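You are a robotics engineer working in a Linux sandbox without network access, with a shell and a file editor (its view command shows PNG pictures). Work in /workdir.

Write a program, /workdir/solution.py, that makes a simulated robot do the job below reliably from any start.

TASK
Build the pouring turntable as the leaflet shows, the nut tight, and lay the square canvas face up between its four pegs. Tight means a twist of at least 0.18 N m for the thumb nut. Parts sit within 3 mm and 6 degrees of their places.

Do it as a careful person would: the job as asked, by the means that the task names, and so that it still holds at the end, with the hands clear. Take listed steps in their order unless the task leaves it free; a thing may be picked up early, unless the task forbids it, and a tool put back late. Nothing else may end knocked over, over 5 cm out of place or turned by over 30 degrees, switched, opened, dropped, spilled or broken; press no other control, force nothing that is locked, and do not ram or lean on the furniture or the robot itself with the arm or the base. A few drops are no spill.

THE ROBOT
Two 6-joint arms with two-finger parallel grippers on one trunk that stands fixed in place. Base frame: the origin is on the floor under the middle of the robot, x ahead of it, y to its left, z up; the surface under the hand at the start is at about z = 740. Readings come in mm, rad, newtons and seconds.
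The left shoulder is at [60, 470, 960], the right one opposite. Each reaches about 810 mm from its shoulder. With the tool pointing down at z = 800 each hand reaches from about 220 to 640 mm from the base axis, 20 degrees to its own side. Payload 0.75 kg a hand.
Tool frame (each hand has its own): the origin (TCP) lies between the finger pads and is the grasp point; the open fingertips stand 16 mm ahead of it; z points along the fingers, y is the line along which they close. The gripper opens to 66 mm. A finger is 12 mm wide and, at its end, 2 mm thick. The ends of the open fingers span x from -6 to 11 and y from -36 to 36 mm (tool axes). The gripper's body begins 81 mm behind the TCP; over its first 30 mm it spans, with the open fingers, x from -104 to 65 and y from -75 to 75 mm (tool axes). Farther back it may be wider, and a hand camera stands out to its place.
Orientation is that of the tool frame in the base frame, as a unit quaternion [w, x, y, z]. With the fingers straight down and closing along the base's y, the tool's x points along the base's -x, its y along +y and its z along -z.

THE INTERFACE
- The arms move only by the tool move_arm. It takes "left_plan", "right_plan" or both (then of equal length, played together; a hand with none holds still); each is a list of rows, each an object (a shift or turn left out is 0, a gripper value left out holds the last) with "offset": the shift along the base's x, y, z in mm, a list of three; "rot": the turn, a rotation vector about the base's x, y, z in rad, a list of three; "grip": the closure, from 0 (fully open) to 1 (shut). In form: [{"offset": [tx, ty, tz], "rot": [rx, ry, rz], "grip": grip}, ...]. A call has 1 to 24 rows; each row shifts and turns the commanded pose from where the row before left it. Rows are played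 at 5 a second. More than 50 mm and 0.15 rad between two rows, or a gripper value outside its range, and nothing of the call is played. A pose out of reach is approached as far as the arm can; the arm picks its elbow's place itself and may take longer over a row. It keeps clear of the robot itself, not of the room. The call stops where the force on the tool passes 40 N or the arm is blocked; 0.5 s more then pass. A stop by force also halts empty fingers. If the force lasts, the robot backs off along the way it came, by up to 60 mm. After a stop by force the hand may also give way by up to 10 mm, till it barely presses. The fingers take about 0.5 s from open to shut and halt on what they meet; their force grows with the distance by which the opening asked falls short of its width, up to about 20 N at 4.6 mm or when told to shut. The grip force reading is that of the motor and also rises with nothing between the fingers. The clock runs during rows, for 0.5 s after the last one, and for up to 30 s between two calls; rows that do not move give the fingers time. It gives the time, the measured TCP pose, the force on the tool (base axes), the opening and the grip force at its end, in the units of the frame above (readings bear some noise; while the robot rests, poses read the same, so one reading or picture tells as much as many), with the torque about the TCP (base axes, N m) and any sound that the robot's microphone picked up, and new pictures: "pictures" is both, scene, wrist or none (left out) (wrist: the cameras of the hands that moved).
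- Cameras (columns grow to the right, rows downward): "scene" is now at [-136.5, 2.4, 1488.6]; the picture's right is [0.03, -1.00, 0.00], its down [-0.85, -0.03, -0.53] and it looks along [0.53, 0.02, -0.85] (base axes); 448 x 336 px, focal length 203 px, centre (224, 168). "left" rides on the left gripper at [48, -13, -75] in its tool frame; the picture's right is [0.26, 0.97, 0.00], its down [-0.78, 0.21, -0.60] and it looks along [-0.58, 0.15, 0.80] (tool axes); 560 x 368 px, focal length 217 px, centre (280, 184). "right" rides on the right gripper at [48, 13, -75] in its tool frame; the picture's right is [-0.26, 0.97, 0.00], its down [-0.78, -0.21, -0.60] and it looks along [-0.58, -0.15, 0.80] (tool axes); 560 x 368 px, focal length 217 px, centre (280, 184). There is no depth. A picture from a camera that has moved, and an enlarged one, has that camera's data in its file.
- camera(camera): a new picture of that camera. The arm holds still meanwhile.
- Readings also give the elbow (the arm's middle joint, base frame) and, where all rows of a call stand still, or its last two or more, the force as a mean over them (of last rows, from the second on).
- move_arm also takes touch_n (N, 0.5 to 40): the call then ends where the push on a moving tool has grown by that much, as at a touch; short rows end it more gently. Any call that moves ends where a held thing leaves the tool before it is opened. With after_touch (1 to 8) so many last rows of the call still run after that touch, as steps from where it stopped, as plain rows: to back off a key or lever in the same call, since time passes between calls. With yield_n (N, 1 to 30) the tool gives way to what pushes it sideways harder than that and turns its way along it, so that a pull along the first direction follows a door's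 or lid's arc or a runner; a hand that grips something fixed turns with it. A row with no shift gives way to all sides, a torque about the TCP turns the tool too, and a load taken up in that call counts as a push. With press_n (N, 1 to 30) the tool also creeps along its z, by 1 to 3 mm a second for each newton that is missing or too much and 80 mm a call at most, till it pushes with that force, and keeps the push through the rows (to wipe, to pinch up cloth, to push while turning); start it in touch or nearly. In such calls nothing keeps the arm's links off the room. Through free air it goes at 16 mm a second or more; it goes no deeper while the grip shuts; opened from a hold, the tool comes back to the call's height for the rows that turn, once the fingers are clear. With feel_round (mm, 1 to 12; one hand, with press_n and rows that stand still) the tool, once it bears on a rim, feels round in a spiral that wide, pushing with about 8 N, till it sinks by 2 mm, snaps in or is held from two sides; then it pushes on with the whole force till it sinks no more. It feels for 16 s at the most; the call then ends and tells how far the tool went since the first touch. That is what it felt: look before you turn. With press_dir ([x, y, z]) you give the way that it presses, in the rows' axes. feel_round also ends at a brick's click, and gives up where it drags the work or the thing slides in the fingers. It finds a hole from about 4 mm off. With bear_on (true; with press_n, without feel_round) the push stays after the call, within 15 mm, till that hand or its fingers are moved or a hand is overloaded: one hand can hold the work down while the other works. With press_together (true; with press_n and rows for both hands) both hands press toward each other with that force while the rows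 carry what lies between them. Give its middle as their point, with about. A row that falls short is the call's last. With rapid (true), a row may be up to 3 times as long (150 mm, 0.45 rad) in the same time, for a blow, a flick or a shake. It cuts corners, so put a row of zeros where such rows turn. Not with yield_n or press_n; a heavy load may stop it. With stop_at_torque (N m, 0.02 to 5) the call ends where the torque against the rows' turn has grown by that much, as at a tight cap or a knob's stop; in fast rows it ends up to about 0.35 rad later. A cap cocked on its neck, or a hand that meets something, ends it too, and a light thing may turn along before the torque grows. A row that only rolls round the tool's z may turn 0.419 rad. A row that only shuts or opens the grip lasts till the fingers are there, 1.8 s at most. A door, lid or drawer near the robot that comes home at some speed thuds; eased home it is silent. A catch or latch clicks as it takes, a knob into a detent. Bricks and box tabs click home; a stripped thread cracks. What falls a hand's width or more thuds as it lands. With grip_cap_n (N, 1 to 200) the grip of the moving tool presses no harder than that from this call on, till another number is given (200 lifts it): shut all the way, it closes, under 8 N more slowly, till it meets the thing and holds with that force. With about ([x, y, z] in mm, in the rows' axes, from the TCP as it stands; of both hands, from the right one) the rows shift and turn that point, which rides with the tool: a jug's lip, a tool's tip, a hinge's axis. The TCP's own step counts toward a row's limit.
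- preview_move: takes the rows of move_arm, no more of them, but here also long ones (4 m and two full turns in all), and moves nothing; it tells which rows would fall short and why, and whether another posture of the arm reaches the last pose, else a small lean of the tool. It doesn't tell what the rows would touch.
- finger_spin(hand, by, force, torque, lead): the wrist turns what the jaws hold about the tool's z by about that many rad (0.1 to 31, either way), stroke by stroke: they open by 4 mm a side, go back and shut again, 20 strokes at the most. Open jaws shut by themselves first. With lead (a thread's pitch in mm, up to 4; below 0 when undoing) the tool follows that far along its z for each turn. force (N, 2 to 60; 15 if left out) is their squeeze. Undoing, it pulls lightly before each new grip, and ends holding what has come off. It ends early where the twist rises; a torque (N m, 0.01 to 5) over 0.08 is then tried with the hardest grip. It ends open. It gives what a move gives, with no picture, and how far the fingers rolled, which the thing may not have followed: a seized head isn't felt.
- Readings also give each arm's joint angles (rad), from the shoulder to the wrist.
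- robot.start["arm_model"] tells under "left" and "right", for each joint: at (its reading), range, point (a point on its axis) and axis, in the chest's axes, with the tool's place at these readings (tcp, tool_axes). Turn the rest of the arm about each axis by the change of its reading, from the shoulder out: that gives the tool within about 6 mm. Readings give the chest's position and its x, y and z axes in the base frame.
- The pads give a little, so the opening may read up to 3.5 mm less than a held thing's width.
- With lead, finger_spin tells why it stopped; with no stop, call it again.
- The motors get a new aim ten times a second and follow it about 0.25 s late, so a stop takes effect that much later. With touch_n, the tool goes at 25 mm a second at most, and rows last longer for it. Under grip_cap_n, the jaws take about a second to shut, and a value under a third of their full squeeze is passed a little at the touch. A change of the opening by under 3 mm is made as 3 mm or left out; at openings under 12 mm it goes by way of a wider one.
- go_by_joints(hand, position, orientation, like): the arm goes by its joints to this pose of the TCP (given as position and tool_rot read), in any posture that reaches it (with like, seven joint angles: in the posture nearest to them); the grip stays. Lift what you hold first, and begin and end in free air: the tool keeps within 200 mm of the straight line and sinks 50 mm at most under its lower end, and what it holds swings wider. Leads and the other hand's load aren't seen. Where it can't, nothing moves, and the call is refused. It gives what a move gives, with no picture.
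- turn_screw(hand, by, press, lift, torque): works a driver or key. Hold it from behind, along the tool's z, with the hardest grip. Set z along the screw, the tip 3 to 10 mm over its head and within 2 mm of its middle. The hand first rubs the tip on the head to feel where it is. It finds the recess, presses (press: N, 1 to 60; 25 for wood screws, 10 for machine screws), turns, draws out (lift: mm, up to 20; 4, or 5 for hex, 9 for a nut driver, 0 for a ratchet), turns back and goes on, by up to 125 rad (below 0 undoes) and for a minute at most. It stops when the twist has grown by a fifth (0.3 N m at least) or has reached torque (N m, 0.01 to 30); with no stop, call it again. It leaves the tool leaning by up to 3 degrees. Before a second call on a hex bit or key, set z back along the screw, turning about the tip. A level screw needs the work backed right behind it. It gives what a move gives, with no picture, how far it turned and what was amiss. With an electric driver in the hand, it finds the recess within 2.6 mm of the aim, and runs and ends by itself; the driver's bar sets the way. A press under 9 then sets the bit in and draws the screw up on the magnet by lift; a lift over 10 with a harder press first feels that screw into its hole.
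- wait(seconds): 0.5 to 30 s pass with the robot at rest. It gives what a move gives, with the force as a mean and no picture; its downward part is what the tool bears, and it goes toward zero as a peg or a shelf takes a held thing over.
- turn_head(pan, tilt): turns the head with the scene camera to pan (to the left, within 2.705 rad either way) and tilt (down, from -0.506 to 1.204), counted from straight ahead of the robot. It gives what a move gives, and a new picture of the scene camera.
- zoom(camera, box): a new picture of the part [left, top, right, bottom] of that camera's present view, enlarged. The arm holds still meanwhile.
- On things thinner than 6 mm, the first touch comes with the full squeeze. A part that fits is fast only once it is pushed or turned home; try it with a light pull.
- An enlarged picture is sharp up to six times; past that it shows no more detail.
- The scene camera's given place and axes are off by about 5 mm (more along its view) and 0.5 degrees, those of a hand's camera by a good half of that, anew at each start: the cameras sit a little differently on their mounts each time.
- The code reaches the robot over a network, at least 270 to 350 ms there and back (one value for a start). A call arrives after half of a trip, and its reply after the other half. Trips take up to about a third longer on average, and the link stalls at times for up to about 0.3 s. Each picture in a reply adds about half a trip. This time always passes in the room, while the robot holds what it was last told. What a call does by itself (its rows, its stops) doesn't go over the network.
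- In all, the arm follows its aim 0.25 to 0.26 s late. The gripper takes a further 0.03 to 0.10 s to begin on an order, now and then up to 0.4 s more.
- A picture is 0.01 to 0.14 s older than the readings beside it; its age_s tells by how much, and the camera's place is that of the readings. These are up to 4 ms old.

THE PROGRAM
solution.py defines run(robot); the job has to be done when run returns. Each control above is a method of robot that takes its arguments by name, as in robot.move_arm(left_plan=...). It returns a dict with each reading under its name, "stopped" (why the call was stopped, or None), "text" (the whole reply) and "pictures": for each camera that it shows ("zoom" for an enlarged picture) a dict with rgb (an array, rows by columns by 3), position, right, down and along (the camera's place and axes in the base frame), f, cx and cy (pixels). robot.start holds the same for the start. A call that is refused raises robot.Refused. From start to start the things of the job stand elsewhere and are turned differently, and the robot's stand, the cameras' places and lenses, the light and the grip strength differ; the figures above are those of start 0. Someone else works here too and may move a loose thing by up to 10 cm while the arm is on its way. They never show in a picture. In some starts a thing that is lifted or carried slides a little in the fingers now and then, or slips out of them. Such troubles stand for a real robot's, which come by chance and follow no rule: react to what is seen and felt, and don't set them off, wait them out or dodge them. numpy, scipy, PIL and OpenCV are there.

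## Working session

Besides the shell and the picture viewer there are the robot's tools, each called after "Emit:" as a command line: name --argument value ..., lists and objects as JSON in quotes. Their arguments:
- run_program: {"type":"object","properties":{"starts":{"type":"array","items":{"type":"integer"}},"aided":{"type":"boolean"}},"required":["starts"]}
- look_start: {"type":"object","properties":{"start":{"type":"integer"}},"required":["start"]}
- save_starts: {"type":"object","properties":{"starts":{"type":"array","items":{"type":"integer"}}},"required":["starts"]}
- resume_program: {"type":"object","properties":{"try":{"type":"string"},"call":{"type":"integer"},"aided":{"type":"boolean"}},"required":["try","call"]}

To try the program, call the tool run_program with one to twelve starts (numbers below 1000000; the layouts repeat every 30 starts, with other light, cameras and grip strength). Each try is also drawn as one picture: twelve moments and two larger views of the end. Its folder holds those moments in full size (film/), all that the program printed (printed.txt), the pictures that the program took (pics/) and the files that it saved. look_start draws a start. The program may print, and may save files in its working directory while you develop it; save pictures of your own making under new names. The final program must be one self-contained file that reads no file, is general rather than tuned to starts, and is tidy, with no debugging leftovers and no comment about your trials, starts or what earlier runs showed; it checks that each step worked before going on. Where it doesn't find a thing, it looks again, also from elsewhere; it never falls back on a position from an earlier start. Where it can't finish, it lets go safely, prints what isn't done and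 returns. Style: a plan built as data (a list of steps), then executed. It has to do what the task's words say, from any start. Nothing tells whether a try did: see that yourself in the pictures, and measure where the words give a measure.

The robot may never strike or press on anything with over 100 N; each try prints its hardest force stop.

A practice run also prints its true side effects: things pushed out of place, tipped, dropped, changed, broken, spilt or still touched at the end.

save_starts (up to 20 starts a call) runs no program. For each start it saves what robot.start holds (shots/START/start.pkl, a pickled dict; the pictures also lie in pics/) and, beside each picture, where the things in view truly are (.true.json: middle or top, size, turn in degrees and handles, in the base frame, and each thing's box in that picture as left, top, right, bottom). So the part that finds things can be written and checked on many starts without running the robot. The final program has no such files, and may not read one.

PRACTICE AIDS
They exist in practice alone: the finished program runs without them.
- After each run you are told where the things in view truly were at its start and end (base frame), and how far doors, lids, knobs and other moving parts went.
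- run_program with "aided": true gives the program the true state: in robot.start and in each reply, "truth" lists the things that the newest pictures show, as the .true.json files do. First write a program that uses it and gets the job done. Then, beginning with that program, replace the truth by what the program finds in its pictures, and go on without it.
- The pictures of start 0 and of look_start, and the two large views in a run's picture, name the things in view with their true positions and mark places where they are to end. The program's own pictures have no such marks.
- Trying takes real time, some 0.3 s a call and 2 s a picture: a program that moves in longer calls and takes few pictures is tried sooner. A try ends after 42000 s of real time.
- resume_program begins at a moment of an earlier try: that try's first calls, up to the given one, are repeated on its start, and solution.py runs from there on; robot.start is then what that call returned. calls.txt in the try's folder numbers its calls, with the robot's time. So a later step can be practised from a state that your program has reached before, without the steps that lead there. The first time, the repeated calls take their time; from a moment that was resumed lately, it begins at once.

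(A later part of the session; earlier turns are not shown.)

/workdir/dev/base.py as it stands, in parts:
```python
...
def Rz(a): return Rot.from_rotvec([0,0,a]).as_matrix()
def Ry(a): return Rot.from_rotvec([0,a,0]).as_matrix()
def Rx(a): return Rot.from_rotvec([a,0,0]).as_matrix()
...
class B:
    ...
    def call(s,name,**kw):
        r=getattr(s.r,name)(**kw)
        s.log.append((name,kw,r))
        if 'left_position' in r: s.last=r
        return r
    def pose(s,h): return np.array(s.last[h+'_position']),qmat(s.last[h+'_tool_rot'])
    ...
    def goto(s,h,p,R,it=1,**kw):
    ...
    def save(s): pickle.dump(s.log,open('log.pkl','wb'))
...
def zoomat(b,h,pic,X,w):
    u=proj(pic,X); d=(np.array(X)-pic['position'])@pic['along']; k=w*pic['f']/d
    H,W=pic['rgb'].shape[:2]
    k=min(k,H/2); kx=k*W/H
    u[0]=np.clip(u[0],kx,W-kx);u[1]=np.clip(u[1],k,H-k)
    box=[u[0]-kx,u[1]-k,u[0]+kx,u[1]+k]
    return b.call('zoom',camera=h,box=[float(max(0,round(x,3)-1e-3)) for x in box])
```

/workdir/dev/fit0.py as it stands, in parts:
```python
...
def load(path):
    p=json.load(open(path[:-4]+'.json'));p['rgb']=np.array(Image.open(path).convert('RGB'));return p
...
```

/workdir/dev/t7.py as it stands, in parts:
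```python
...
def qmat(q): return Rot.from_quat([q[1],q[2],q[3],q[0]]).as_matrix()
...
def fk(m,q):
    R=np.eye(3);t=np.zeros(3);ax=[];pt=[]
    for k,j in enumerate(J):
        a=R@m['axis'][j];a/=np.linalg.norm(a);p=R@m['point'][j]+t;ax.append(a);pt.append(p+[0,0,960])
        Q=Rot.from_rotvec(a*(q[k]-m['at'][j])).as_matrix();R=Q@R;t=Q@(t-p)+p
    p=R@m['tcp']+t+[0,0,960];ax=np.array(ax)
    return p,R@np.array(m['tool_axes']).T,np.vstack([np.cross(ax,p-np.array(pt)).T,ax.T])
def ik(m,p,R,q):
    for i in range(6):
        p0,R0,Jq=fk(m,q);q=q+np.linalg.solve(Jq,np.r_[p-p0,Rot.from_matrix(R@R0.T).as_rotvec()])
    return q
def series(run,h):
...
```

View /workdir/pics/m.png

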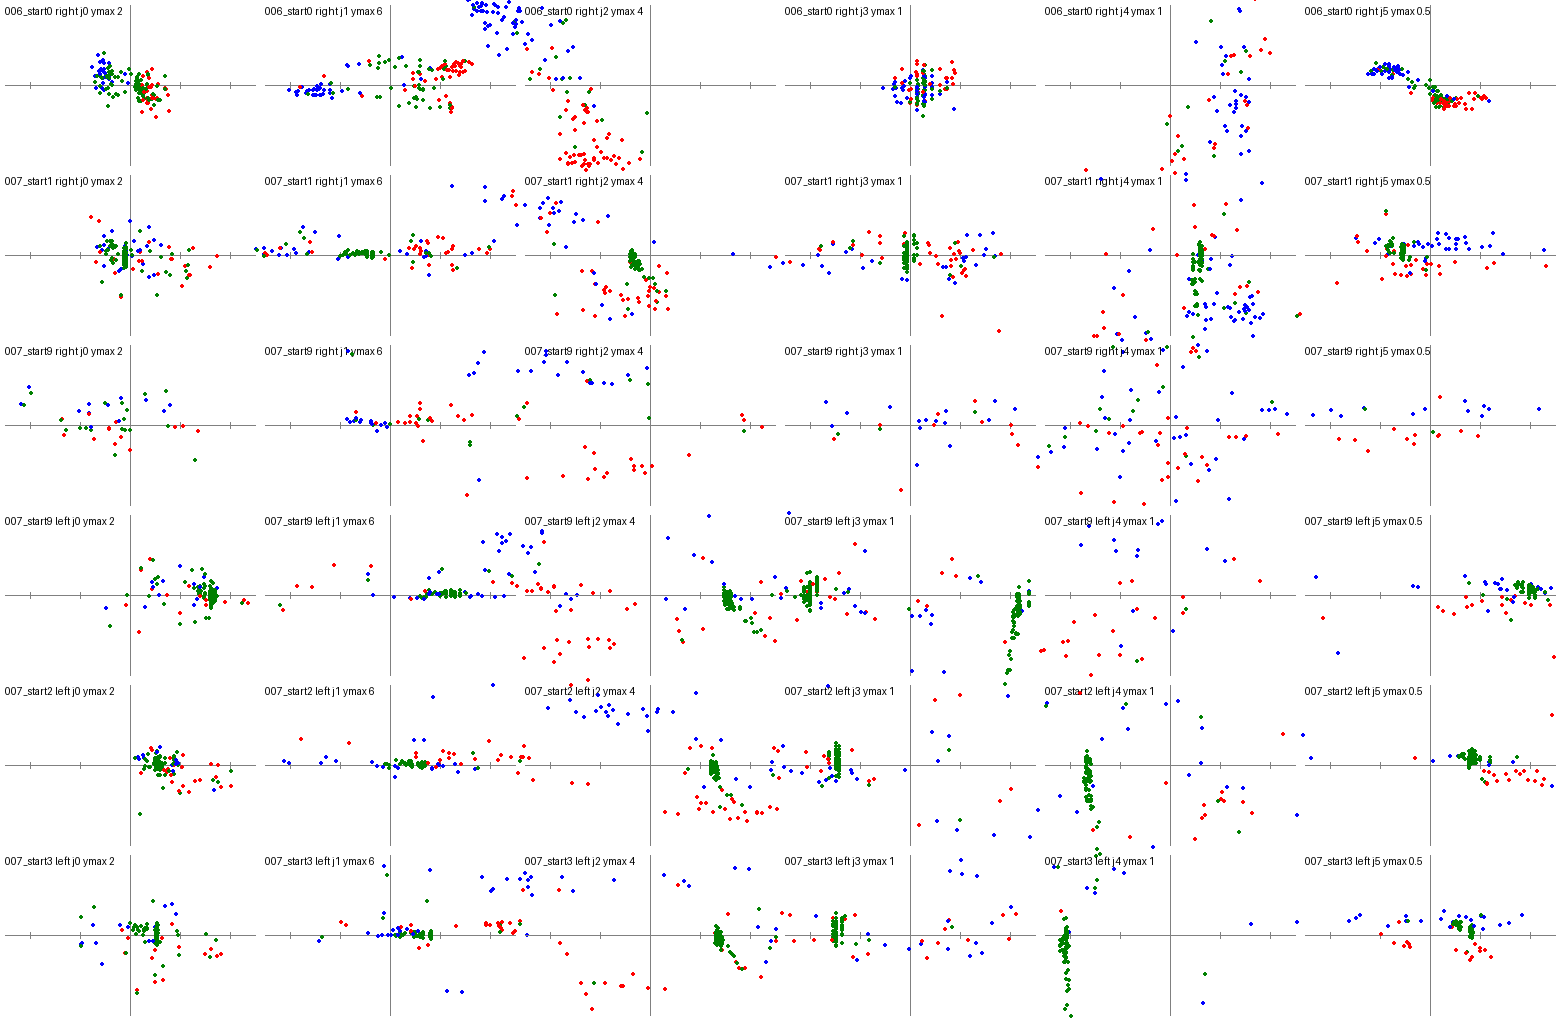

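```bash
cd /workdir && cat > dev/t8.py <<'E'
import sys;sys.path.insert(0,'dev')
from t7 import *
A=series('006_start0','right')
for i in list(range(4,34))+list(range(55,82)): print(i,(A[i,:6]*1000).round(1),(A[i,12:18]*1000).round(1))
log=pickle.load(open('runs/007_start2/log.pkl','rb'))
n=0
for name,kw,r in log[1:]:
    if name=='move_arm' and 'left_plan' in kw:
        n+=1
        if n in(5,30): print(r['text'])
A=series('007_start2','left')
k=[i for i in range(len(A)) if abs(A[i,12:18]).max()>.01]
for i in k[:22]: print(i,(A[i,:6]*1000).round(0),(A[i,12:18]).round(2))
E
python3 dev/t8.py | tr -s ' ' | sed 's/\[ /[/g'
```

```text
4 [1.8 10.6 -26.6 4.4 14.6 2.5] [0.7 0.2 -0.6 -1.5 -0.9 1.1]
5 [1.3 9.3 -23.6 4.4 12.8 2. ] [0.5 1.3 -3.1 0. 1.7 0.5]
6 [1.7 7. -20.9 3. 13.9 2.9] [-0.4 2.2 -2.6 1.5 -1.1 -0.8]
7 [-1.6 10.4 -26.3 4.4 14.4 -0.9] [0.5 1.9 -4. -1.5 3.6 0.9]
8 [-3.6 12.5 -32.6 2.9 17.2 -2.5] [-0.7 3.1 -3.1 1.5 1.4 -1.1]
9 [-6.1 12.7 -31.1 4.4 17. -7.3] [-0.3 5.2 -11. -1.5 4.5 2.1]
10 [-6.2 14.3 -33.6 4.4 17.9 -9.4] [-2.6 3.8 -7.1 -0. 3.3 -0.6]
11 [-5.2 14. -33.8 2.9 17. -8. ] [-3.7 5.7 -9.6 1.5 5.2 -4.1]
12 [-5.4 12.8 -32.7 2.9 17.1 -8.2] [-2.5 6.7 -11. -0. 4.3 -2.5]
13 [-4.8 13.9 -33.4 2.9 16.7 -7.6] [-3.3 4.4 -9.3 -0. 4.9 -3.3]
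14 [-5.5 15. -35.1 2.9 17.3 -8.2] [-2. 4.5 -8.5 -0. 4. -2. ]
15 [-4.7 15. -35.1 2.9 20.1 -7.4] [-0.8 0. -0. 0. -2.8 -0.8]
16 [-1.7 8.9 -24. 2.9 15.1 -4.5] [-0.3 0.5 -1. -0. 0.4 -0.3]
17 [1. 3.8 -15.1 2.9 14.2 -3.8] [0. -0.4 1.1 0. -3.5 2. ]
18 [3.7 -2.5 -8.2 2.9 10.8 0.9] [-0. 0.8 3. -0. -1. -2. ]
19 [5.3 -8.4 -11.1 1.5 12.5 2.9] [1.1 0.5 12.7 1.5 -6.1 0.7]
20 [4.5 -11.5 -15. 1.5 16.6 4.1] [3.5 -2.3 13.5 0. -8.4 1.5]
21 [4.4 -12.1 -17.9 2.9 18.7 3.5] [2.9 -4.7 12.5 -1.4 -6.3 3.3]
22 [5.5 -14.7 -13.2 1.4 15.2 5. ] [1.6 -2.6 4.7 1.5 -0.7 1.2]
23 [4.4 -17.7 -7.3 2.8 10.8 3.6] [3.8 -2.3 3.4 -1.4 0.3 4.2]
24 [3.4 -14.8 -12.2 2.8 12.8 2.6] [3.7 -8. 14.2 0.1 -6.1 3.7]
25 [5.7 -15.2 -11.2 2.8 12.3 2.8] [0.6 -4.7 8.1 0. -3.4 2.6]
26 [4.2 -16.6 -10.5 2.7 12.9 1.3] [4.3 -3.6 8.2 0.1 -4.6 4.3]
27 [3.4 -18.4 -7.8 2.6 12. 0.6] [3.6 -3.3 6.3 0.1 -3. 3.6]
28 [3.5 -13.9 -12.3 2.7 14.9 0.6] [2.7 -9.4 13.3 -0. -6.8 2.8]
29 [5.2 -14.8 -12. 2.7 15.4 2.3] [1.2 -4.1 8.4 0. -4.3 1.2]
30 [4.8 -13.3 -13.9 2.7 15.8 1.9] [0.4 -1.5 1.9 0. -0.5 0.4]
31 [-5.5 14.7 -35.7 2.9 18.1 -10.4] [-6.7 2.2 -32. -0.2 21.3 -4.7]
32 [-1. 15.8 -35.9 1.5 18.7 -5.4] [-1.8 4.2 -9.3 1.4 3.6 -2.3]
33 [1.5 13.3 -33.6 1.5 18.9 -2.9] [0.2 7.9 -12. 0. 4.2 0.2]
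55 [-5.1 -11.7 -15. 1.4 14. -7.6] [-0.8 -0.2 -0.3 1.5 1.9 -1.3]
56 [4.3 16.5 -36.5 1.5 18.6 3.9] [7. 2.8 -33.8 -0. 19.7 5. ]
57 [3.5 12.7 -33.8 1.5 19.7 3. ] [0.8 1.7 -5.8 0. 4.1 0.8]
58 [3.8 11.2 -31.4 -0. 17.4 3.8] [-0.3 -0.6 -5.6 1.5 7.6 -0.7]
59 [3.6 8.4 -33.1 -0. 19. 3.6] [0.1 0.7 -1.5 0. 3.7 0.1]
60 [3.6 6. -28.7 -0. 17. 3.7] [-0. 0.4 -7.7 0. 7.3 -0. ]
61 [2.4 3.2 -30.6 1.3 14.7 2. ] [1.2 0.8 -1.4 -1.4 7.7 1.6]
62 [3.4 2.5 -29.7 -0.1 15.9 3.4] [-1. -1.3 -4.4 1.4 4.2 -1.4]
63 [2.8 -0.2 -25.6 1.3 13. 2.5] [0.5 0.8 -7.6 -1.4 8.2 0.9]
64 [2.8 -2.1 -27.4 1.3 13.9 2.5] [-0. 0. -1.7 0. 4.5 -0. ]
65 [2.4 -2.4 -25.1 1.3 14.8 2.1] [0.4 0.3 -2.3 -0. -0.8 0.4]
66 [2.3 -1.1 -19.8 1.3 8.2 2. ] [0.1 0.6 -1.7 0. 1.2 0.1]
67 [2.4 2.8 -19.4 1.5 15.2 2. ] [-0.1 -2. 3.1 -0.1 -12.4 -0.1]
68 [1.9 4.7 -16. 2.9 11.2 1.1] [0.5 0. -0. -1.5 -1.4 0.9]
69 [1.9 6.5 -13. 3. 12.1 1.1] [-0. 0.2 0.3 -0.1 -6.2 0. ]
70 [2.6 8.1 -9.6 1.6 11.4 2.2] [-0.7 0.5 -0.1 1.4 -4.6 -1.1]
71 [1.7 9.9 -15.3 1.6 15.3 1.3] [0.8 0.2 9. -0. -9.2 0.9]
72 [2.3 9.8 -12.2 0.1 11. 2.3] [-0.6 2.3 0.1 1.5 -1. -1. ]
73 [1.7 11.9 -12.4 1.6 13.1 1.3] [0.6 -0.1 3.3 -1.5 -7.4 1. ]
74 [1.3 12.4 -12.6 1.6 12.8 0.8] [0.4 1.7 3.2 -0. -4.9 0.4]
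75 [1.5 11.2 -11.8 1.6 10.5 1. ] [-0.1 3.4 2.3 0. -2.8 -0.1]
76 [1.5 12.2 -10.5 1.7 11. 1. ] [-0. 1.2 1.6 -0. -5.7 0. ]
77 [1.9 11.9 -13.5 1.7 14.2 1.4] [-0.4 2.6 5.8 -0. -8.4 -0.4]
78 [1.2 12. -12.6 1.7 13.3 0.7] [0.7 2.2 2. -0. -4.2 0.7]
79 [1.6 12.4 -13. 1.7 13.3 1.1] [-0.4 1.9 3.2 0. -5.1 -0.4]
80 [1.6 12. -16.4 0.2 15.8 1.5] [0. 0.4 3.5 1.5 -2.5 -0.5]
81 [1.7 -2.2 -32.5 1.3 19.1 1.3] [-0.1 0.6 -1.4 -1.1 27.7 0.2]
clock: 162.7
left_position: [477.9, 321.9, 882.5]
left_tool_rot: [0.114, 0.407, 0.906, -0.011]
left_force: [-6.6, 3.8, -0.7]
left_torque: [-0.03, -0.04, -0.07]
left_finger_gap: 66.0
left_grip_force: 0.0
left_joint angles: [0.321, 0.284, 0.0, 1.826, 0.061, 0.808, -0.562]
left_elbow: [194.1, 425.1, 1231.0]
right_position: [325.4, -380.2, 1011.9]
right_tool_rot: [0.007, 0.004, 1.0, 0.002]
right_force: [3.4, 1.7, 0.5]
right_torque: [-0.06, -0.06, -0.08]
right_finger_gap: 66.0
right_grip_force: 0.1
right_joint angles: [0.326, -0.253, 0.0, 2.004, 0.0, 1.377, 0.333]
right_elbow: [43.0, -476.0, 1264.9]
left joints allow a turn about the tool's z of: [2.443, -3.491]
chest position: [0.1, -0.1, 960.1]
chest axes: [[1.0, 0.0, 0.0], [0.0, 1.0, 0.0], [0.0, 0.0, 1.0]]
head pan, tilt: [-0.086, 0.841]
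clock: 260.9
left_position: [422.9, 131.3, 880.7]
left_tool_rot: [0.169, 0.24, 0.956, -0.001]
left_force: [6.7, -8.8, -2.1]
left_mean force: [6.44, -8.53, -2.02]
left_torque: [0.11, 0.03, 0.1]
left_finger_gap: 66.0
left_grip_force: 0.0
left_joint angles: [0.824, 0.412, 0.0, 1.649, -0.253, 0.806, 0.482]
left_elbow: [179.2, 341.9, 1211.0]
right_position: [324.8, -381.3, 1012.7]
right_tool_rot: [0.008, 0.004, 1.0, 0.003]
right_force: [0.2, 0.1, -0.3]
right_mean force: [0.3, 0.62, -0.07]
right_torque: [-0.02, 0.04, -0.05]
right_finger_gap: 66.0
right_grip_force: 0.1
right_joint angles: [0.323, -0.258, 0.0, 2.007, 0.0, 1.379, 0.332]
right_elbow: [42.1, -475.9, 1265.1]
left joints allow a turn about the tool's z of: [3.491, -2.443]
chest position: [0.1, -0.1, 960.1]
chest axes: [[1.0, 0.0, 0.0], [0.0, 1.0, 0.0], [0.0, 0.0, 1.0]]
head pan, tilt: [-0.086, 0.841]
break 007_start2 left 114
0 [2. -3. 21. -12. -15. 4.] [-0.6 -0.68 0.79 0.01 -0.13 -0.6 ]
71 [8. 22. -20. -12. 1. 13.] [0.07 0.52 -0.24 -0.05 -0.18 0.13]
72 [11. 27. -43. -16. 18. 16.] [0.03 0.49 -0.7 -0.02 0.31 0.06]
73 [10. 20. -31. -12. 13. 11.] [0. 0.01 -0.01 -0. 0.01 0. ]
74 [9. -13. 25. -40. -44. 38.] [-0.14 -0.63 0.97 0.27 -0.87 -1.12]
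76 [18. 13. -7. -41. -26. 39.] [0.04 0.16 -0.22 -0.15 0.18 0.05]
78 [10. 11. -10. -28. -10. 27.] [0.14 0.31 -0.47 -0.21 0.44 0.48]
80 [9. -21. 19. -21. -36. 17.] [-0.2 -0.15 0.31 0.38 -0.33 -0.53]
82 [7. 12. -16. -16. 3. 18.] [0.12 0.03 -0.13 -0.24 0.15 0.96]
84 [11. -14. 21. -17. -17. 12.] [0.11 -0.31 0.38 0.06 -0.09 -0.06]
85 [18. 8. 13. -18. -23. 24.] [0.19 -0.27 0.39 0.06 -0.15 -0.01]
87 [13. 24. -9. -22. -10. 21.] [0.15 0.25 -0.27 -0.19 0.27 0.06]
89 [2. 27. -15. -8. -6. 12.] [-0.18 0.06 -0.06 0.23 0.04 0.05]
91 [9. 8. 6. -17. -11. 17.] [0.2 -0.2 0.26 -0.27 -0.32 0.47]
93 [10. 17. 15. -27. -43. 34.] [-0.32 -0.24 0.43 0.63 -0.52 -1.32]
95 [16. 28. -8. -25. -16. 28.] [0.15 0.08 -0.28 -0.45 0.44 0.52]
97 [3. 40. 11. -103. -26. 107.] [-0.04 0.17 0.06 -0.44 -0.33 0.4 ]
98 [3. 36. 9. -90. -22. 104.] [-0. 0. 0. -0.01 -0. 0. ]
99 [17. 12. 2. -42. -21. 33.] [-0.03 0.3 -0.48 0.16 0.57 -1.01]
101 [9. -4. 24. -45. -42. 58.] [-0.16 -0.22 0.3 0.27 -0.36 0.03]
103 [4. 17. -10. -16. -11. 23.] [0. 0.29 -0.45 0.02 0.53 0.42]
105 [20. 10. 16. -75. -35. 93.] [0. -0.57 0.81 0.07 -0.83 0.1 ]
```

```bash
cd /workdir && cat > dev/t9.py <<'E'
import sys;sys.path.insert(0,'dev')
from t7 import *
DOWN=np.array([[-1,0,0],[0,1,0],[0,0,-1.]])
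def fk2(m,q):
    R=np.eye(3);t=np.zeros(3);ax=[];pt=[]
    for k,j in enumerate(J):
        a=R@m['axis'][j];a/=np.linalg.norm(a);p=R@m['point'][j]+t;ax.append(a);pt.append(p+[0,0,960])
        Q=Rot.from_rotvec(a*(q[k]-m['at'][j])).as_matrix();R=Q@R;t=Q@(t-p)+p
    tcp=R@m['tcp']+t+[0,0,960]
    ms=[((pt[1]+pt[2])/2,.5,1),((pt[2]+pt[3])/2,.4,2),((pt[3]+pt[4])/2,.3,3),((pt[4]+pt[5])/2,.25,4),((pt[5]*.7+tcp*.3),.5,5)]
    return np.array([sum(ax[j]@np.cross((p-pt[j])/1000,[0,0,-9.8*m]) for p,m,k in ms if k>=j) for j in range(6)])
for run,h in [('006_start0','right')]+[(f'007_start{s}',h) for s in(1,2,3,9) for h in('right','left')]:
    log=pickle.load(open(f'runs/{run}/log.pkl','rb'));st=log[0][2];m=st['arm_model'][h]
    pc=np.array(st[h+'_position']);Rc=DOWN.copy();qp=np.array(st[h+'_joint angles'])[J];Ar=[];y=[]
    for name,kw,r in log[1:]:
        if name not in('move_arm',): continue
        rows=kw.get(h+'_plan',[])
        if not rows: continue
        for row in rows:
            pc=pc+row.get('offset',0);Rc=Rot.from_rotvec(row.get('rot',[0,0,0])).as_matrix()@Rc
        if np.linalg.norm(pc-r[h+'_position'])>25 or Rot.from_matrix(Rc@qmat(r[h+'_tool_rot']).T).magnitude()>.09: break
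        q=ik(m,np.array(r[h+'_position']),qmat(r[h+'_tool_rot']),np.array(r[h+'_joint angles'])[J]);qc=ik(m,pc,Rc,q)
        l=rows[-1];d=np.linalg.solve(fk(m,qc)[2],np.r_[l.get('offset',[0,0,0]),l.get('rot',[0,0,0])]);g=fk2(m,q);Ji=np.linalg.inv(fk(m,qc)[2])
        for j in range(6):
            if abs(d[j])>.002 and d[j]*(q-qp)[j]>0 and abs(q-qp)[j]>.003:
                a=np.zeros(3+6+6+6);a[:3]=Ji[j,:3];a[3+j]=np.sign(d[j]);a[9+j]=g[j];a[15+j]=d[j];Ar.append(a);y.append(((qc-q)[j],j))
        qp=q
    if len(y)<40: continue
    A=np.array(Ar);y=np.array(y);x=np.linalg.solve(A.T@A+np.diag([1e-8]*3+[1e-4]*6+[1e-2]*6+[1e-3]*6),A.T@y[:,0]);res=y[:,0]-A@x
    print(run[4:],h[0],len(y),'d0',x[:3].round(1),'w',(x[3:9]*1e3).round(1),'sag',(x[10:14]*1e3).round(1),'vel',x[15:].round(2),'res',np.array([res[y[:,1]==j].std()*1e3 for j in range(6)]).round(1))
E
python3 dev/t9.py | tr -s ' ' | sed 's/\[ /[/g'
```

```text
start0 r 294 d0 [1.4 3.8 -12.2] w [4. 13.6 8.5 3.6 1. 6.7] sag [-6.3 4.3 3. -1.7] vel [-0.01 0. 0.04 0.03 0.07 -0.01] res [1.1 1.7 3.4 2.1 3. 2.4]
start1 r 151 d0 [-0.6 -0.2 -5.8] w [4.5 10.6 6.9 2.4 -0.6 1.4] sag [-3.3 -3.1 -4.7 2.1] vel [0.02 0.01 0.03 0.04 0.07 0.05] res [3.4 3.7 4.7 2. 3.4 3.6]
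start1 l 79 d0 [0.3 -1.8 -13.3] w [2.5 9.4 4.4 2.3 1.8 4.6] sag [-3.5 -0.6 16. -17.6] vel [0.06 0.07 0.08 0.12 0.02 0.04] res [2.3 3.2 5.6 2.9 5.4 4.5]
start2 r 44 d0 [3.7 3.3 -12.7] w [6.1 9.6 20.4 3.4 -0.1 9.6] sag [-7.9 6.3 -17.8 31.3] vel [0.02 0.09 -0.09 0.01 0.03 0.01] res [2.3 3.4 8.1 3.5 4.1 9.9]
start2 l 131 d0 [-3.8 0.8 -9. ] w [1.8 10.3 12.4 2. 3.2 4.8] sag [-1.7 -4.5 -8.2 -26.4] vel [0.04 0.02 0.02 0.03 0.02 0.01] res [3.9 4.6 6. 4.1 4.9 5.2]
start3 r 117 d0 [-1.7 -0.9 -7.9] w [4.5 11.9 9.7 0.1 1.2 5. ] sag [-3.1 -3.5 -15.3 4.9] vel [-0.01 0.03 0.02 0.06 0.04 0.03] res [2.1 3.7 3.7 3.3 3.7 4.9]
start3 l 118 d0 [2.2 -2.2 -9.8] w [2.9 10.6 4.5 2.6 0.4 10.6] sag [-4.4 1.6 3.7 5.4] vel [0.07 0.06 0.05 0.06 0.05 -0.02] res [2.7 2.8 5. 5.5 4.5 4.7]
start9 r 129 d0 [0.8 0.4 -4.8] w [5.1 11.3 11.7 -1.7 7.2 11.8] sag [-2.8 -0.8 18.3 -18.7] vel [-0.03 -0.06 -0.08 0.05 -0.06 -0.04] res [4.4 5.8 8.6 8.1 9.5 13.9]
start9 l 131 d0 [-0.6 -3.2 -12.2] w [3.5 12.7 11.4 1.2 3.7 4.6] sag [-3.2 -1.9 -11.4 -32.4] vel [0.01 -0.01 -0.01 0.08 -0.01 0.02] res [2.7 4.3 5.9 3.4 4.8 4.5]
```

```bash
cd /workdir && cat > dev/t10.py <<'E'
import sys;sys.path.insert(0,'dev')
from t7 import *
DOWN=np.array([[-1,0,0],[0,1,0],[0,0,-1.]])
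run,h='007_start9','right'
log=pickle.load(open(f'runs/{run}/log.pkl','rb'));st=log[0][2];m=st['arm_model'][h]
pc=np.array(st[h+'_position']);Rc=DOWN.copy();n=0
for name,kw,r in log[1:]:
    if name not in('move_arm','wait'): continue
    rows=kw.get(h+'_plan',[])
    for row in rows:
        pc=pc+row.get('offset',0);Rc=Rot.from_rotvec(row.get('rot',[0,0,0])).as_matrix()@Rc
    if np.linalg.norm(pc-r[h+'_position'])>25: break
    q=ik(m,np.array(r[h+'_position']),qmat(r[h+'_tool_rot']),np.array(r[h+'_joint angles'])[J]);qc=ik(m,pc,Rc,q)
    print(name[0],len(rows),r['clock'],(pc-r[h+'_position']).round(1),np.degrees(Rot.from_matrix(Rc@qmat(r[h+'_tool_rot']).T).as_rotvec()).round(1),((qc-q)*1e3).round(0),q.round(2),[l for l in r['text'].split('\n') if ':' not in l or 'short' in l or 'took' in l])
E
python3 dev/t10.py | tr -s ' ' | sed 's/\[ /[/g' | head -44
```

```text
m 0 2.5 [0.1 0.1 0. ] [0.3 -1.1 -0.2] [-1. -13. 15. 1. -23. 3.] [0.23 -0. 1.8 -0. 1.36 0.22] []
m 4 4.1 [-1.3 -1. -4.5] [0.1 -0.7 -0.5] [5. -0. 20. -15. -25. 28.] [0.69 0.03 2.1 -0.23 0.89 1.1 ] []
m 3 5.5 [0.5 5.2 0.7] [0.9 -0.7 -0.5] [7. 5. -9. -8. -5. 25.] [1.12 0.31 1.98 -0.57 0.93 2.06] []
w 0 6.8 [-0.4 5.3 1. ] [1.2 -0.5 -0.3] [7. 1. -5. -4. -10. 21.] [1.12 0.32 1.97 -0.58 0.93 2.07] []
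m 6 9.8 [0.2 -0.6 2.1] [1. -0.8 0.1] [-3. -15. 15. -6. -23. 6.] [0.86 0.01 2.19 -0.36 0.67 0.89] []
m 6 11.8 [4. 0.9 0. ] [0.4 -0.9 -0.1] [-3. 4. -1. 8. -19. -11.] [0.45 0.04 2.26 0.3 0.6 -0.82] []
w 0 13.1 [4. 0.5 0. ] [0.3 -1. -0.2] [-2. 3. -1. 4. -20. -6.] [0.45 0.04 2.26 0.31 0.6 -0.82] []
m 4 15.6 [5.6 -0.1 -0.4] [0.5 -0.8 -0.1] [-7. 9. -9. 16. -8. -23.] [0.27 0.31 2.07 0.61 0.75 -1.68] []
w 0 16.9 [5.1 -0.4 -0.4] [0.5 -0.7 -0.2] [-7. 7. -6. 17. -9. -21.] [0.27 0.31 2.06 0.61 0.75 -1.68] []
m 17 22.1 [1.1 4.8 -0.6] [0.9 -0.8 -0.6] [5. -2. 5. 10. -25. 5.] [0.54 0.5 1.65 0.18 1.09 1.15] []
w 0 23.4 [0.9 3.9 -0.9] [0.8 -0.7 -0.3] [3. -1. 5. 10. -23. -0.] [0.54 0.5 1.65 0.18 1.09 1.15] []
m 6 25.9 [4.3 1.5 0.2] [0.7 -0.8 0.2] [-3. 2. -6. 2. -12. -10.] [0.53 0.59 1.51 0.21 1.27 0.37] []
w 0 27.2 [4. 1.5 0.1] [0.8 -0.8 0.1] [-3. 0. -4. 4. -14. -10.] [0.53 0.59 1.51 0.21 1.27 0.37] []
m 5 29.5 [0. 3.2 3.3] [0.7 -1.7 0.5] [10. -15. 15. -8. -31. 5.] [0.61 0.24 2.08 0.06 0.63 0.09] []
w 0 30.9 [-0.2 3.6 3.3] [0.9 -1.4 0.4] [8. -14. 13. 0. -28. -0.] [0.61 0.24 2.08 0.05 0.62 0.1 ] []
m 3 32.8 [2.8 1.9 0.5] [0.9 -1. -0.7] [-0. -2. 6. -0. -27. 14.] [0.61 0.27 1.78 -0.01 0.85 0.25] []
m 3 34.3 [4.7 2.3 3.2] [0.9 -1.3 -0.7] [-1. -3. -1. -6. -24. 17.] [0.6 0.58 1.57 -0.06 0.71 0.43] []
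w 0 35.6 [3.5 2.4 3.5] [0.9 -1.2 -0.5] [0. -6. 2. -4. -22. 13.] [0.6 0.58 1.57 -0.06 0.71 0.43] []
m 5 38.4 [0.1 5.1 3.2] [0.3 -1.3 0.6] [11. -9. 7. -10. -19. 6.] [0.61 0.73 1.13 -0.12 1.25 -0.15] []
w 0 39.8 [-0. 5. 3.] [0.5 -1.4 0.3] [10. -11. 11. -9. -23. 9.] [0.61 0.73 1.12 -0.12 1.25 -0.15] []
m 11 43.9 [0.2 5.3 3.8] [1.1 -1.3 -0.2] [7. -14. 15. 2. -29. 12.] [0.64 0.78 1.05 -0.07 1.27 1.29] []
w 0 45.2 [0. 5. 3.8] [1. -1.2 -0.1] [7. -14. 15. 1. -28. 11.] [0.64 0.78 1.05 -0.07 1.27 1.29] []
m 4 47.7 [1.5 -0.3 0.7] [0.6 0.1 0.9] [-4. -29. 56. 5. -29. -24.] [0.57 1.23 0.23 0.11 1.9 0.94] []
w 0 49.0 [2.1 -0.6 1.5] [0.6 0. 0.8] [-5. 11. -28. 5. 13. -17.] [0.57 1.22 0.25 0.12 1.89 0.94] []
m 3 51.0 [2. 3.8 12.1] [0.8 -1. 1.5] [3. -16. -11. 3. 5. -24.] [0.58 0.78 1.08 0.02 1.26 0.87] []
w 0 52.4 [2.1 3.7 11.9] [0.8 -1.1 1.4] [3. -17. -9. 2. 2. -21.] [0.58 0.78 1.07 0.02 1.26 0.87] []
m 5 54.6 [4.7 0.5 2.4] [0.2 -0.7 1.1] [-2. 8. -24. -4. 6. -21.] [0.53 0.82 0.98 0.13 1.38 0.12] []
w 0 55.9 [4.6 0.5 2.6] [0.2 -0.7 1. ] [-2. 7. -24. -4. 6. -19.] [0.53 0.82 0.98 0.13 1.38 0.12] []
m 3 57.8 [2.8 -0.8 7.3] [0.5 -0.7 0.2] [-5. -13. -4. -1. 3. -7.] [0.72 0.48 1.44 0.02 1.26 0.62] []
m 3 59.2 [1.6 2.1 3.8] [1.2 0. 0.4] [-5. -10. -1. 12. -7. -19.] [0.96 0.4 1.79 -0.09 1.06 1.24] []
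w 0 60.5 [2.1 3.4 4.2] [1.2 0. 0.5] [-5. -7. -7. 12. -4. -21.] [0.96 0.4 1.8 -0.09 1.05 1.24] []
m 2 62.6 [1.1 2.9 2.2] [1.2 -0.2 0.9] [-3. -8. 4. 8. -19. -21.] [1.05 0.31 1.99 -0.24 0.81 1.55] []
w 0 63.9 [1.2 4. 2.7] [1.2 0. 0.8] [-4. -6. -2. 14. -14. -25.] [1.05 0.31 1.99 -0.25 0.8 1.55] []
m 6 67.0 [4.4 3.2 -1.2] [0.2 0.2 0.7] [-7. 15. -20. 4. 2. -22.] [0.98 0.32 1.83 -0.09 1.09 0.63] []
w 0 68.3 [4.2 3.1 -1.3] [0.2 0.2 0.7] [-6. 14. -19. 4. 1. -22.] [0.98 0.32 1.83 -0.09 1.09 0.63] []
m 5 71.1 [-0.5 0.9 -4.9] [-0.3 0.2 0.4] [1. 13. -1. -0. -7. -3.] [1.14 0.32 1.91 -0.44 0.94 1.52] []
w 0 72.4 [-0.9 1.2 -4.8] [-0.3 0.5 0.5] [1. 13. -3. 5. -6. -9.] [1.14 0.32 1.91 -0.44 0.94 1.52] []
m 1 74.0 [3. 1.9 1.5] [1.1 0.2 0.8] [-11. -6. 1. 9. -20. -26.] [1.14 0.31 2.02 -0.45 0.82 1.52] []
w 0 75.2 [3.2 2.3 1.7] [1. 0.2 0.6] [-11. -5. -2. 10. -16. -25.] [1.14 0.31 2.02 -0.46 0.82 1.52] []
m 3 77.1 [2.1 0.7 1.8] [1.2 0.1 0.1] [-11. -9. 5. 10. -20. -13.] [1.11 0.22 2.12 -0.5 0.67 1.78] []
w 0 78.4 [1.8 1.1 1.5] [1.1 0.3 0.3] [-11. -7. 3. 14. -19. -20.] [1.11 0.22 2.12 -0.5 0.67 1.78] []
m 7 81.1 [4.8 0.7 1.4] [-0.1 -0.4 0.7] [-7. 6. -14. 0. 3. -22.] [0.93 0.35 1.68 -0.12 0.85 0.37] []
m 7 83.3 [4.4 2.4 3.2] [0.3 -1.6 1. ] [2. 1. -10. -14. -12. -13.] [0.83 0.8 0.92 0.05 1.25 -0.75] []
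w 0 84.7 [3.7 1.3 2.9] [0.3 -1.5 0.8] [2. -5. 2. -15. -18. -11.] [0.83 0.81 0.91 0.05 1.26 -0.75] []
```

```bash
cd /workdir
cat > dev/ex5.py <<'E'
def run(robot):
    b=B(robot)
    b.goto('left',[320,380,1000],DOWN)
    b.goto('right',[380,-200,850],DOWN,it=2)
    p0,R0=b.pose('right')
    for yaw in (0,45,90,-45,-90):
        out=[]
        for lean in (0,12,24,36):
            R=Ry(np.radians(lean))@Rz(np.radians(yaw))@DOWN
            lo,hi=130,330
            for k in range(6):
                x=(lo+hi)/2
                rows=[{'rot':list(map(float,Rot.from_matrix(R@R0.T).as_rotvec()))},{'offset':[0,0,float(757-p0[2])]},{'offset':[float(x-p0[0]),0,0]}]
                t=robot.preview_move(right_plan=rows)['text']
                if 'short' in t and 'would fall short' in t: lo=x
                else: hi=x;ok=t
            out.append(round(hi))
        print(yaw,out)
    print(ok)
    b.call('turn_head',pan=0,tilt=.8)
    for R in (Ry(-1.57+.9)@Rz(1.57)@DOWN,Ry(-1.57+.9)@DOWN,Rx(1.57)@DOWN):
        b.goto('right',[430,-150,960],R,it=2)
        r=b.call('camera',camera='scene')
        p,R=b.pose('right')
        zoomat(b,'scene',r['pictures']['scene'],p-80*R[:,2],130)
    b.goto('right',[330,-380,950],DOWN)
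    b.goto('left',[435,88,860],DOWN,it=2)
    b.goto('left',[433,84,800],DOWN,it=2)
    r=b.call('move_arm',left_plan=[{'grip':1},{},{}]);print(r['left_finger_gap'],r['left_grip_force'],r['left_force'])
    r=b.call('move_arm',left_plan=[{'offset':[0,0,10]}]*3+[{}]*4);print(r['left_position'],r['left_force'])
    r=b.call('move_arm',left_plan=[{'offset':[-15,-5,0]}]*6+[{'offset':[0,0,-10]}]*3+[{}]*4);print(r['left_position'],r['left_force'])
    r=b.call('move_arm',left_plan=[{'grip':0},{}]+[{'offset':[0,0,30]}]*3)
    b.save()
E
cat dev/base.py dev/ex5.py > solution.py
```

```text
(no output)
```

Emit:
run_program --starts '[0]'

```text
start 0: the program ran to its end; ended at 76 s after 145 calls; force stops 0; side effects: none; picture: runs/009_start0/film.png
truly, at the start (base frame, mm): spindle foot middle [435.0, 88.0, 771.0], turned 36.0 degrees; thrust bearing middle [267.0, 98.0, 745.0], turned -167.0 degrees; turntable hub middle [245.0, 301.0, 765.0], turned -17.0 degrees; blue cross arm middle [273.0, -108.0, 747.0], turned 87.0 degrees; steel washer middle [459.0, -136.0, 757.0], turned -75.0 degrees; canvas peg middle [363.0, -133.0, 763.0], turned -101.0 degrees; canvas peg middle [353.0, -187.0, 763.0], turned -101.0 degrees; canvas peg middle [343.0, -241.0, 763.0], turned -101.0 degrees; canvas peg middle [333.0, -295.0, 763.0], turned -101.0 degrees; square blank canvas middle [424.0, 327.0, 788.0], turned -82.0 degrees; thumb nut middle [474.0, -189.0, 753.0], turned -75.0 degrees; peg block middle [348.0, -214.0, 748.0], turned -101.0 degrees; washer board middle [467.0, -165.0, 748.0], turned -75.0 degrees; canvas stand block middle [424.0, 327.0, 760.0], turned -82.0 degrees
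truly, at the end (base frame, mm): spindle foot middle [430.0, 93.0, 771.0], turned 37.0 degrees; thrust bearing middle [267.0, 98.0, 745.0], turned -167.0 degrees; turntable hub middle [245.0, 301.0, 765.0], turned -17.0 degrees; blue cross arm middle [273.0, -108.0, 747.0], turned 87.0 degrees; pink cross arm middle [199.0, -198.0, 747.0], turned -82.0 degrees; steel washer middle [459.0, -136.0, 757.0], turned -75.0 degrees; canvas peg middle [363.0, -133.0, 763.0], turned -101.0 degrees; canvas peg middle [353.0, -187.0, 763.0], turned -101.0 degrees; canvas peg middle [343.0, -241.0, 763.0], turned -101.0 degrees; canvas peg middle [333.0, -295.0, 763.0], turned -101.0 degrees; square blank canvas middle [424.0, 327.0, 788.0], turned -82.0 degrees; thumb nut middle [474.0, -189.0, 753.0], turned -75.0 degrees; peg block middle [348.0, -214.0, 748.0], turned -101.0 degrees; canvas stand block middle [424.0, 327.0, 760.0], turned -82.0 degrees; washer board middle [467.0, -165.0, 748.0], turned -75.0 degrees; leaflet middle [706.0, 123.0, 873.0], turned -102.0 degrees
0 [236, 192, 186, 183]
45 [239, 224, 211, 208]
90 [236, 221, 211, 211]
-45 [239, 224, 211, 208]
-90 [246, 221, 211, 211]
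every row is in reach
8.8 19.9 [-1.3, 2.5, 3.7]
[424.0, 90.6, 798.8] [-0.3, -0.5, -15.9]
[386.9, 71.7, 817.2] [-5.0, 6.7, -0.2]
```

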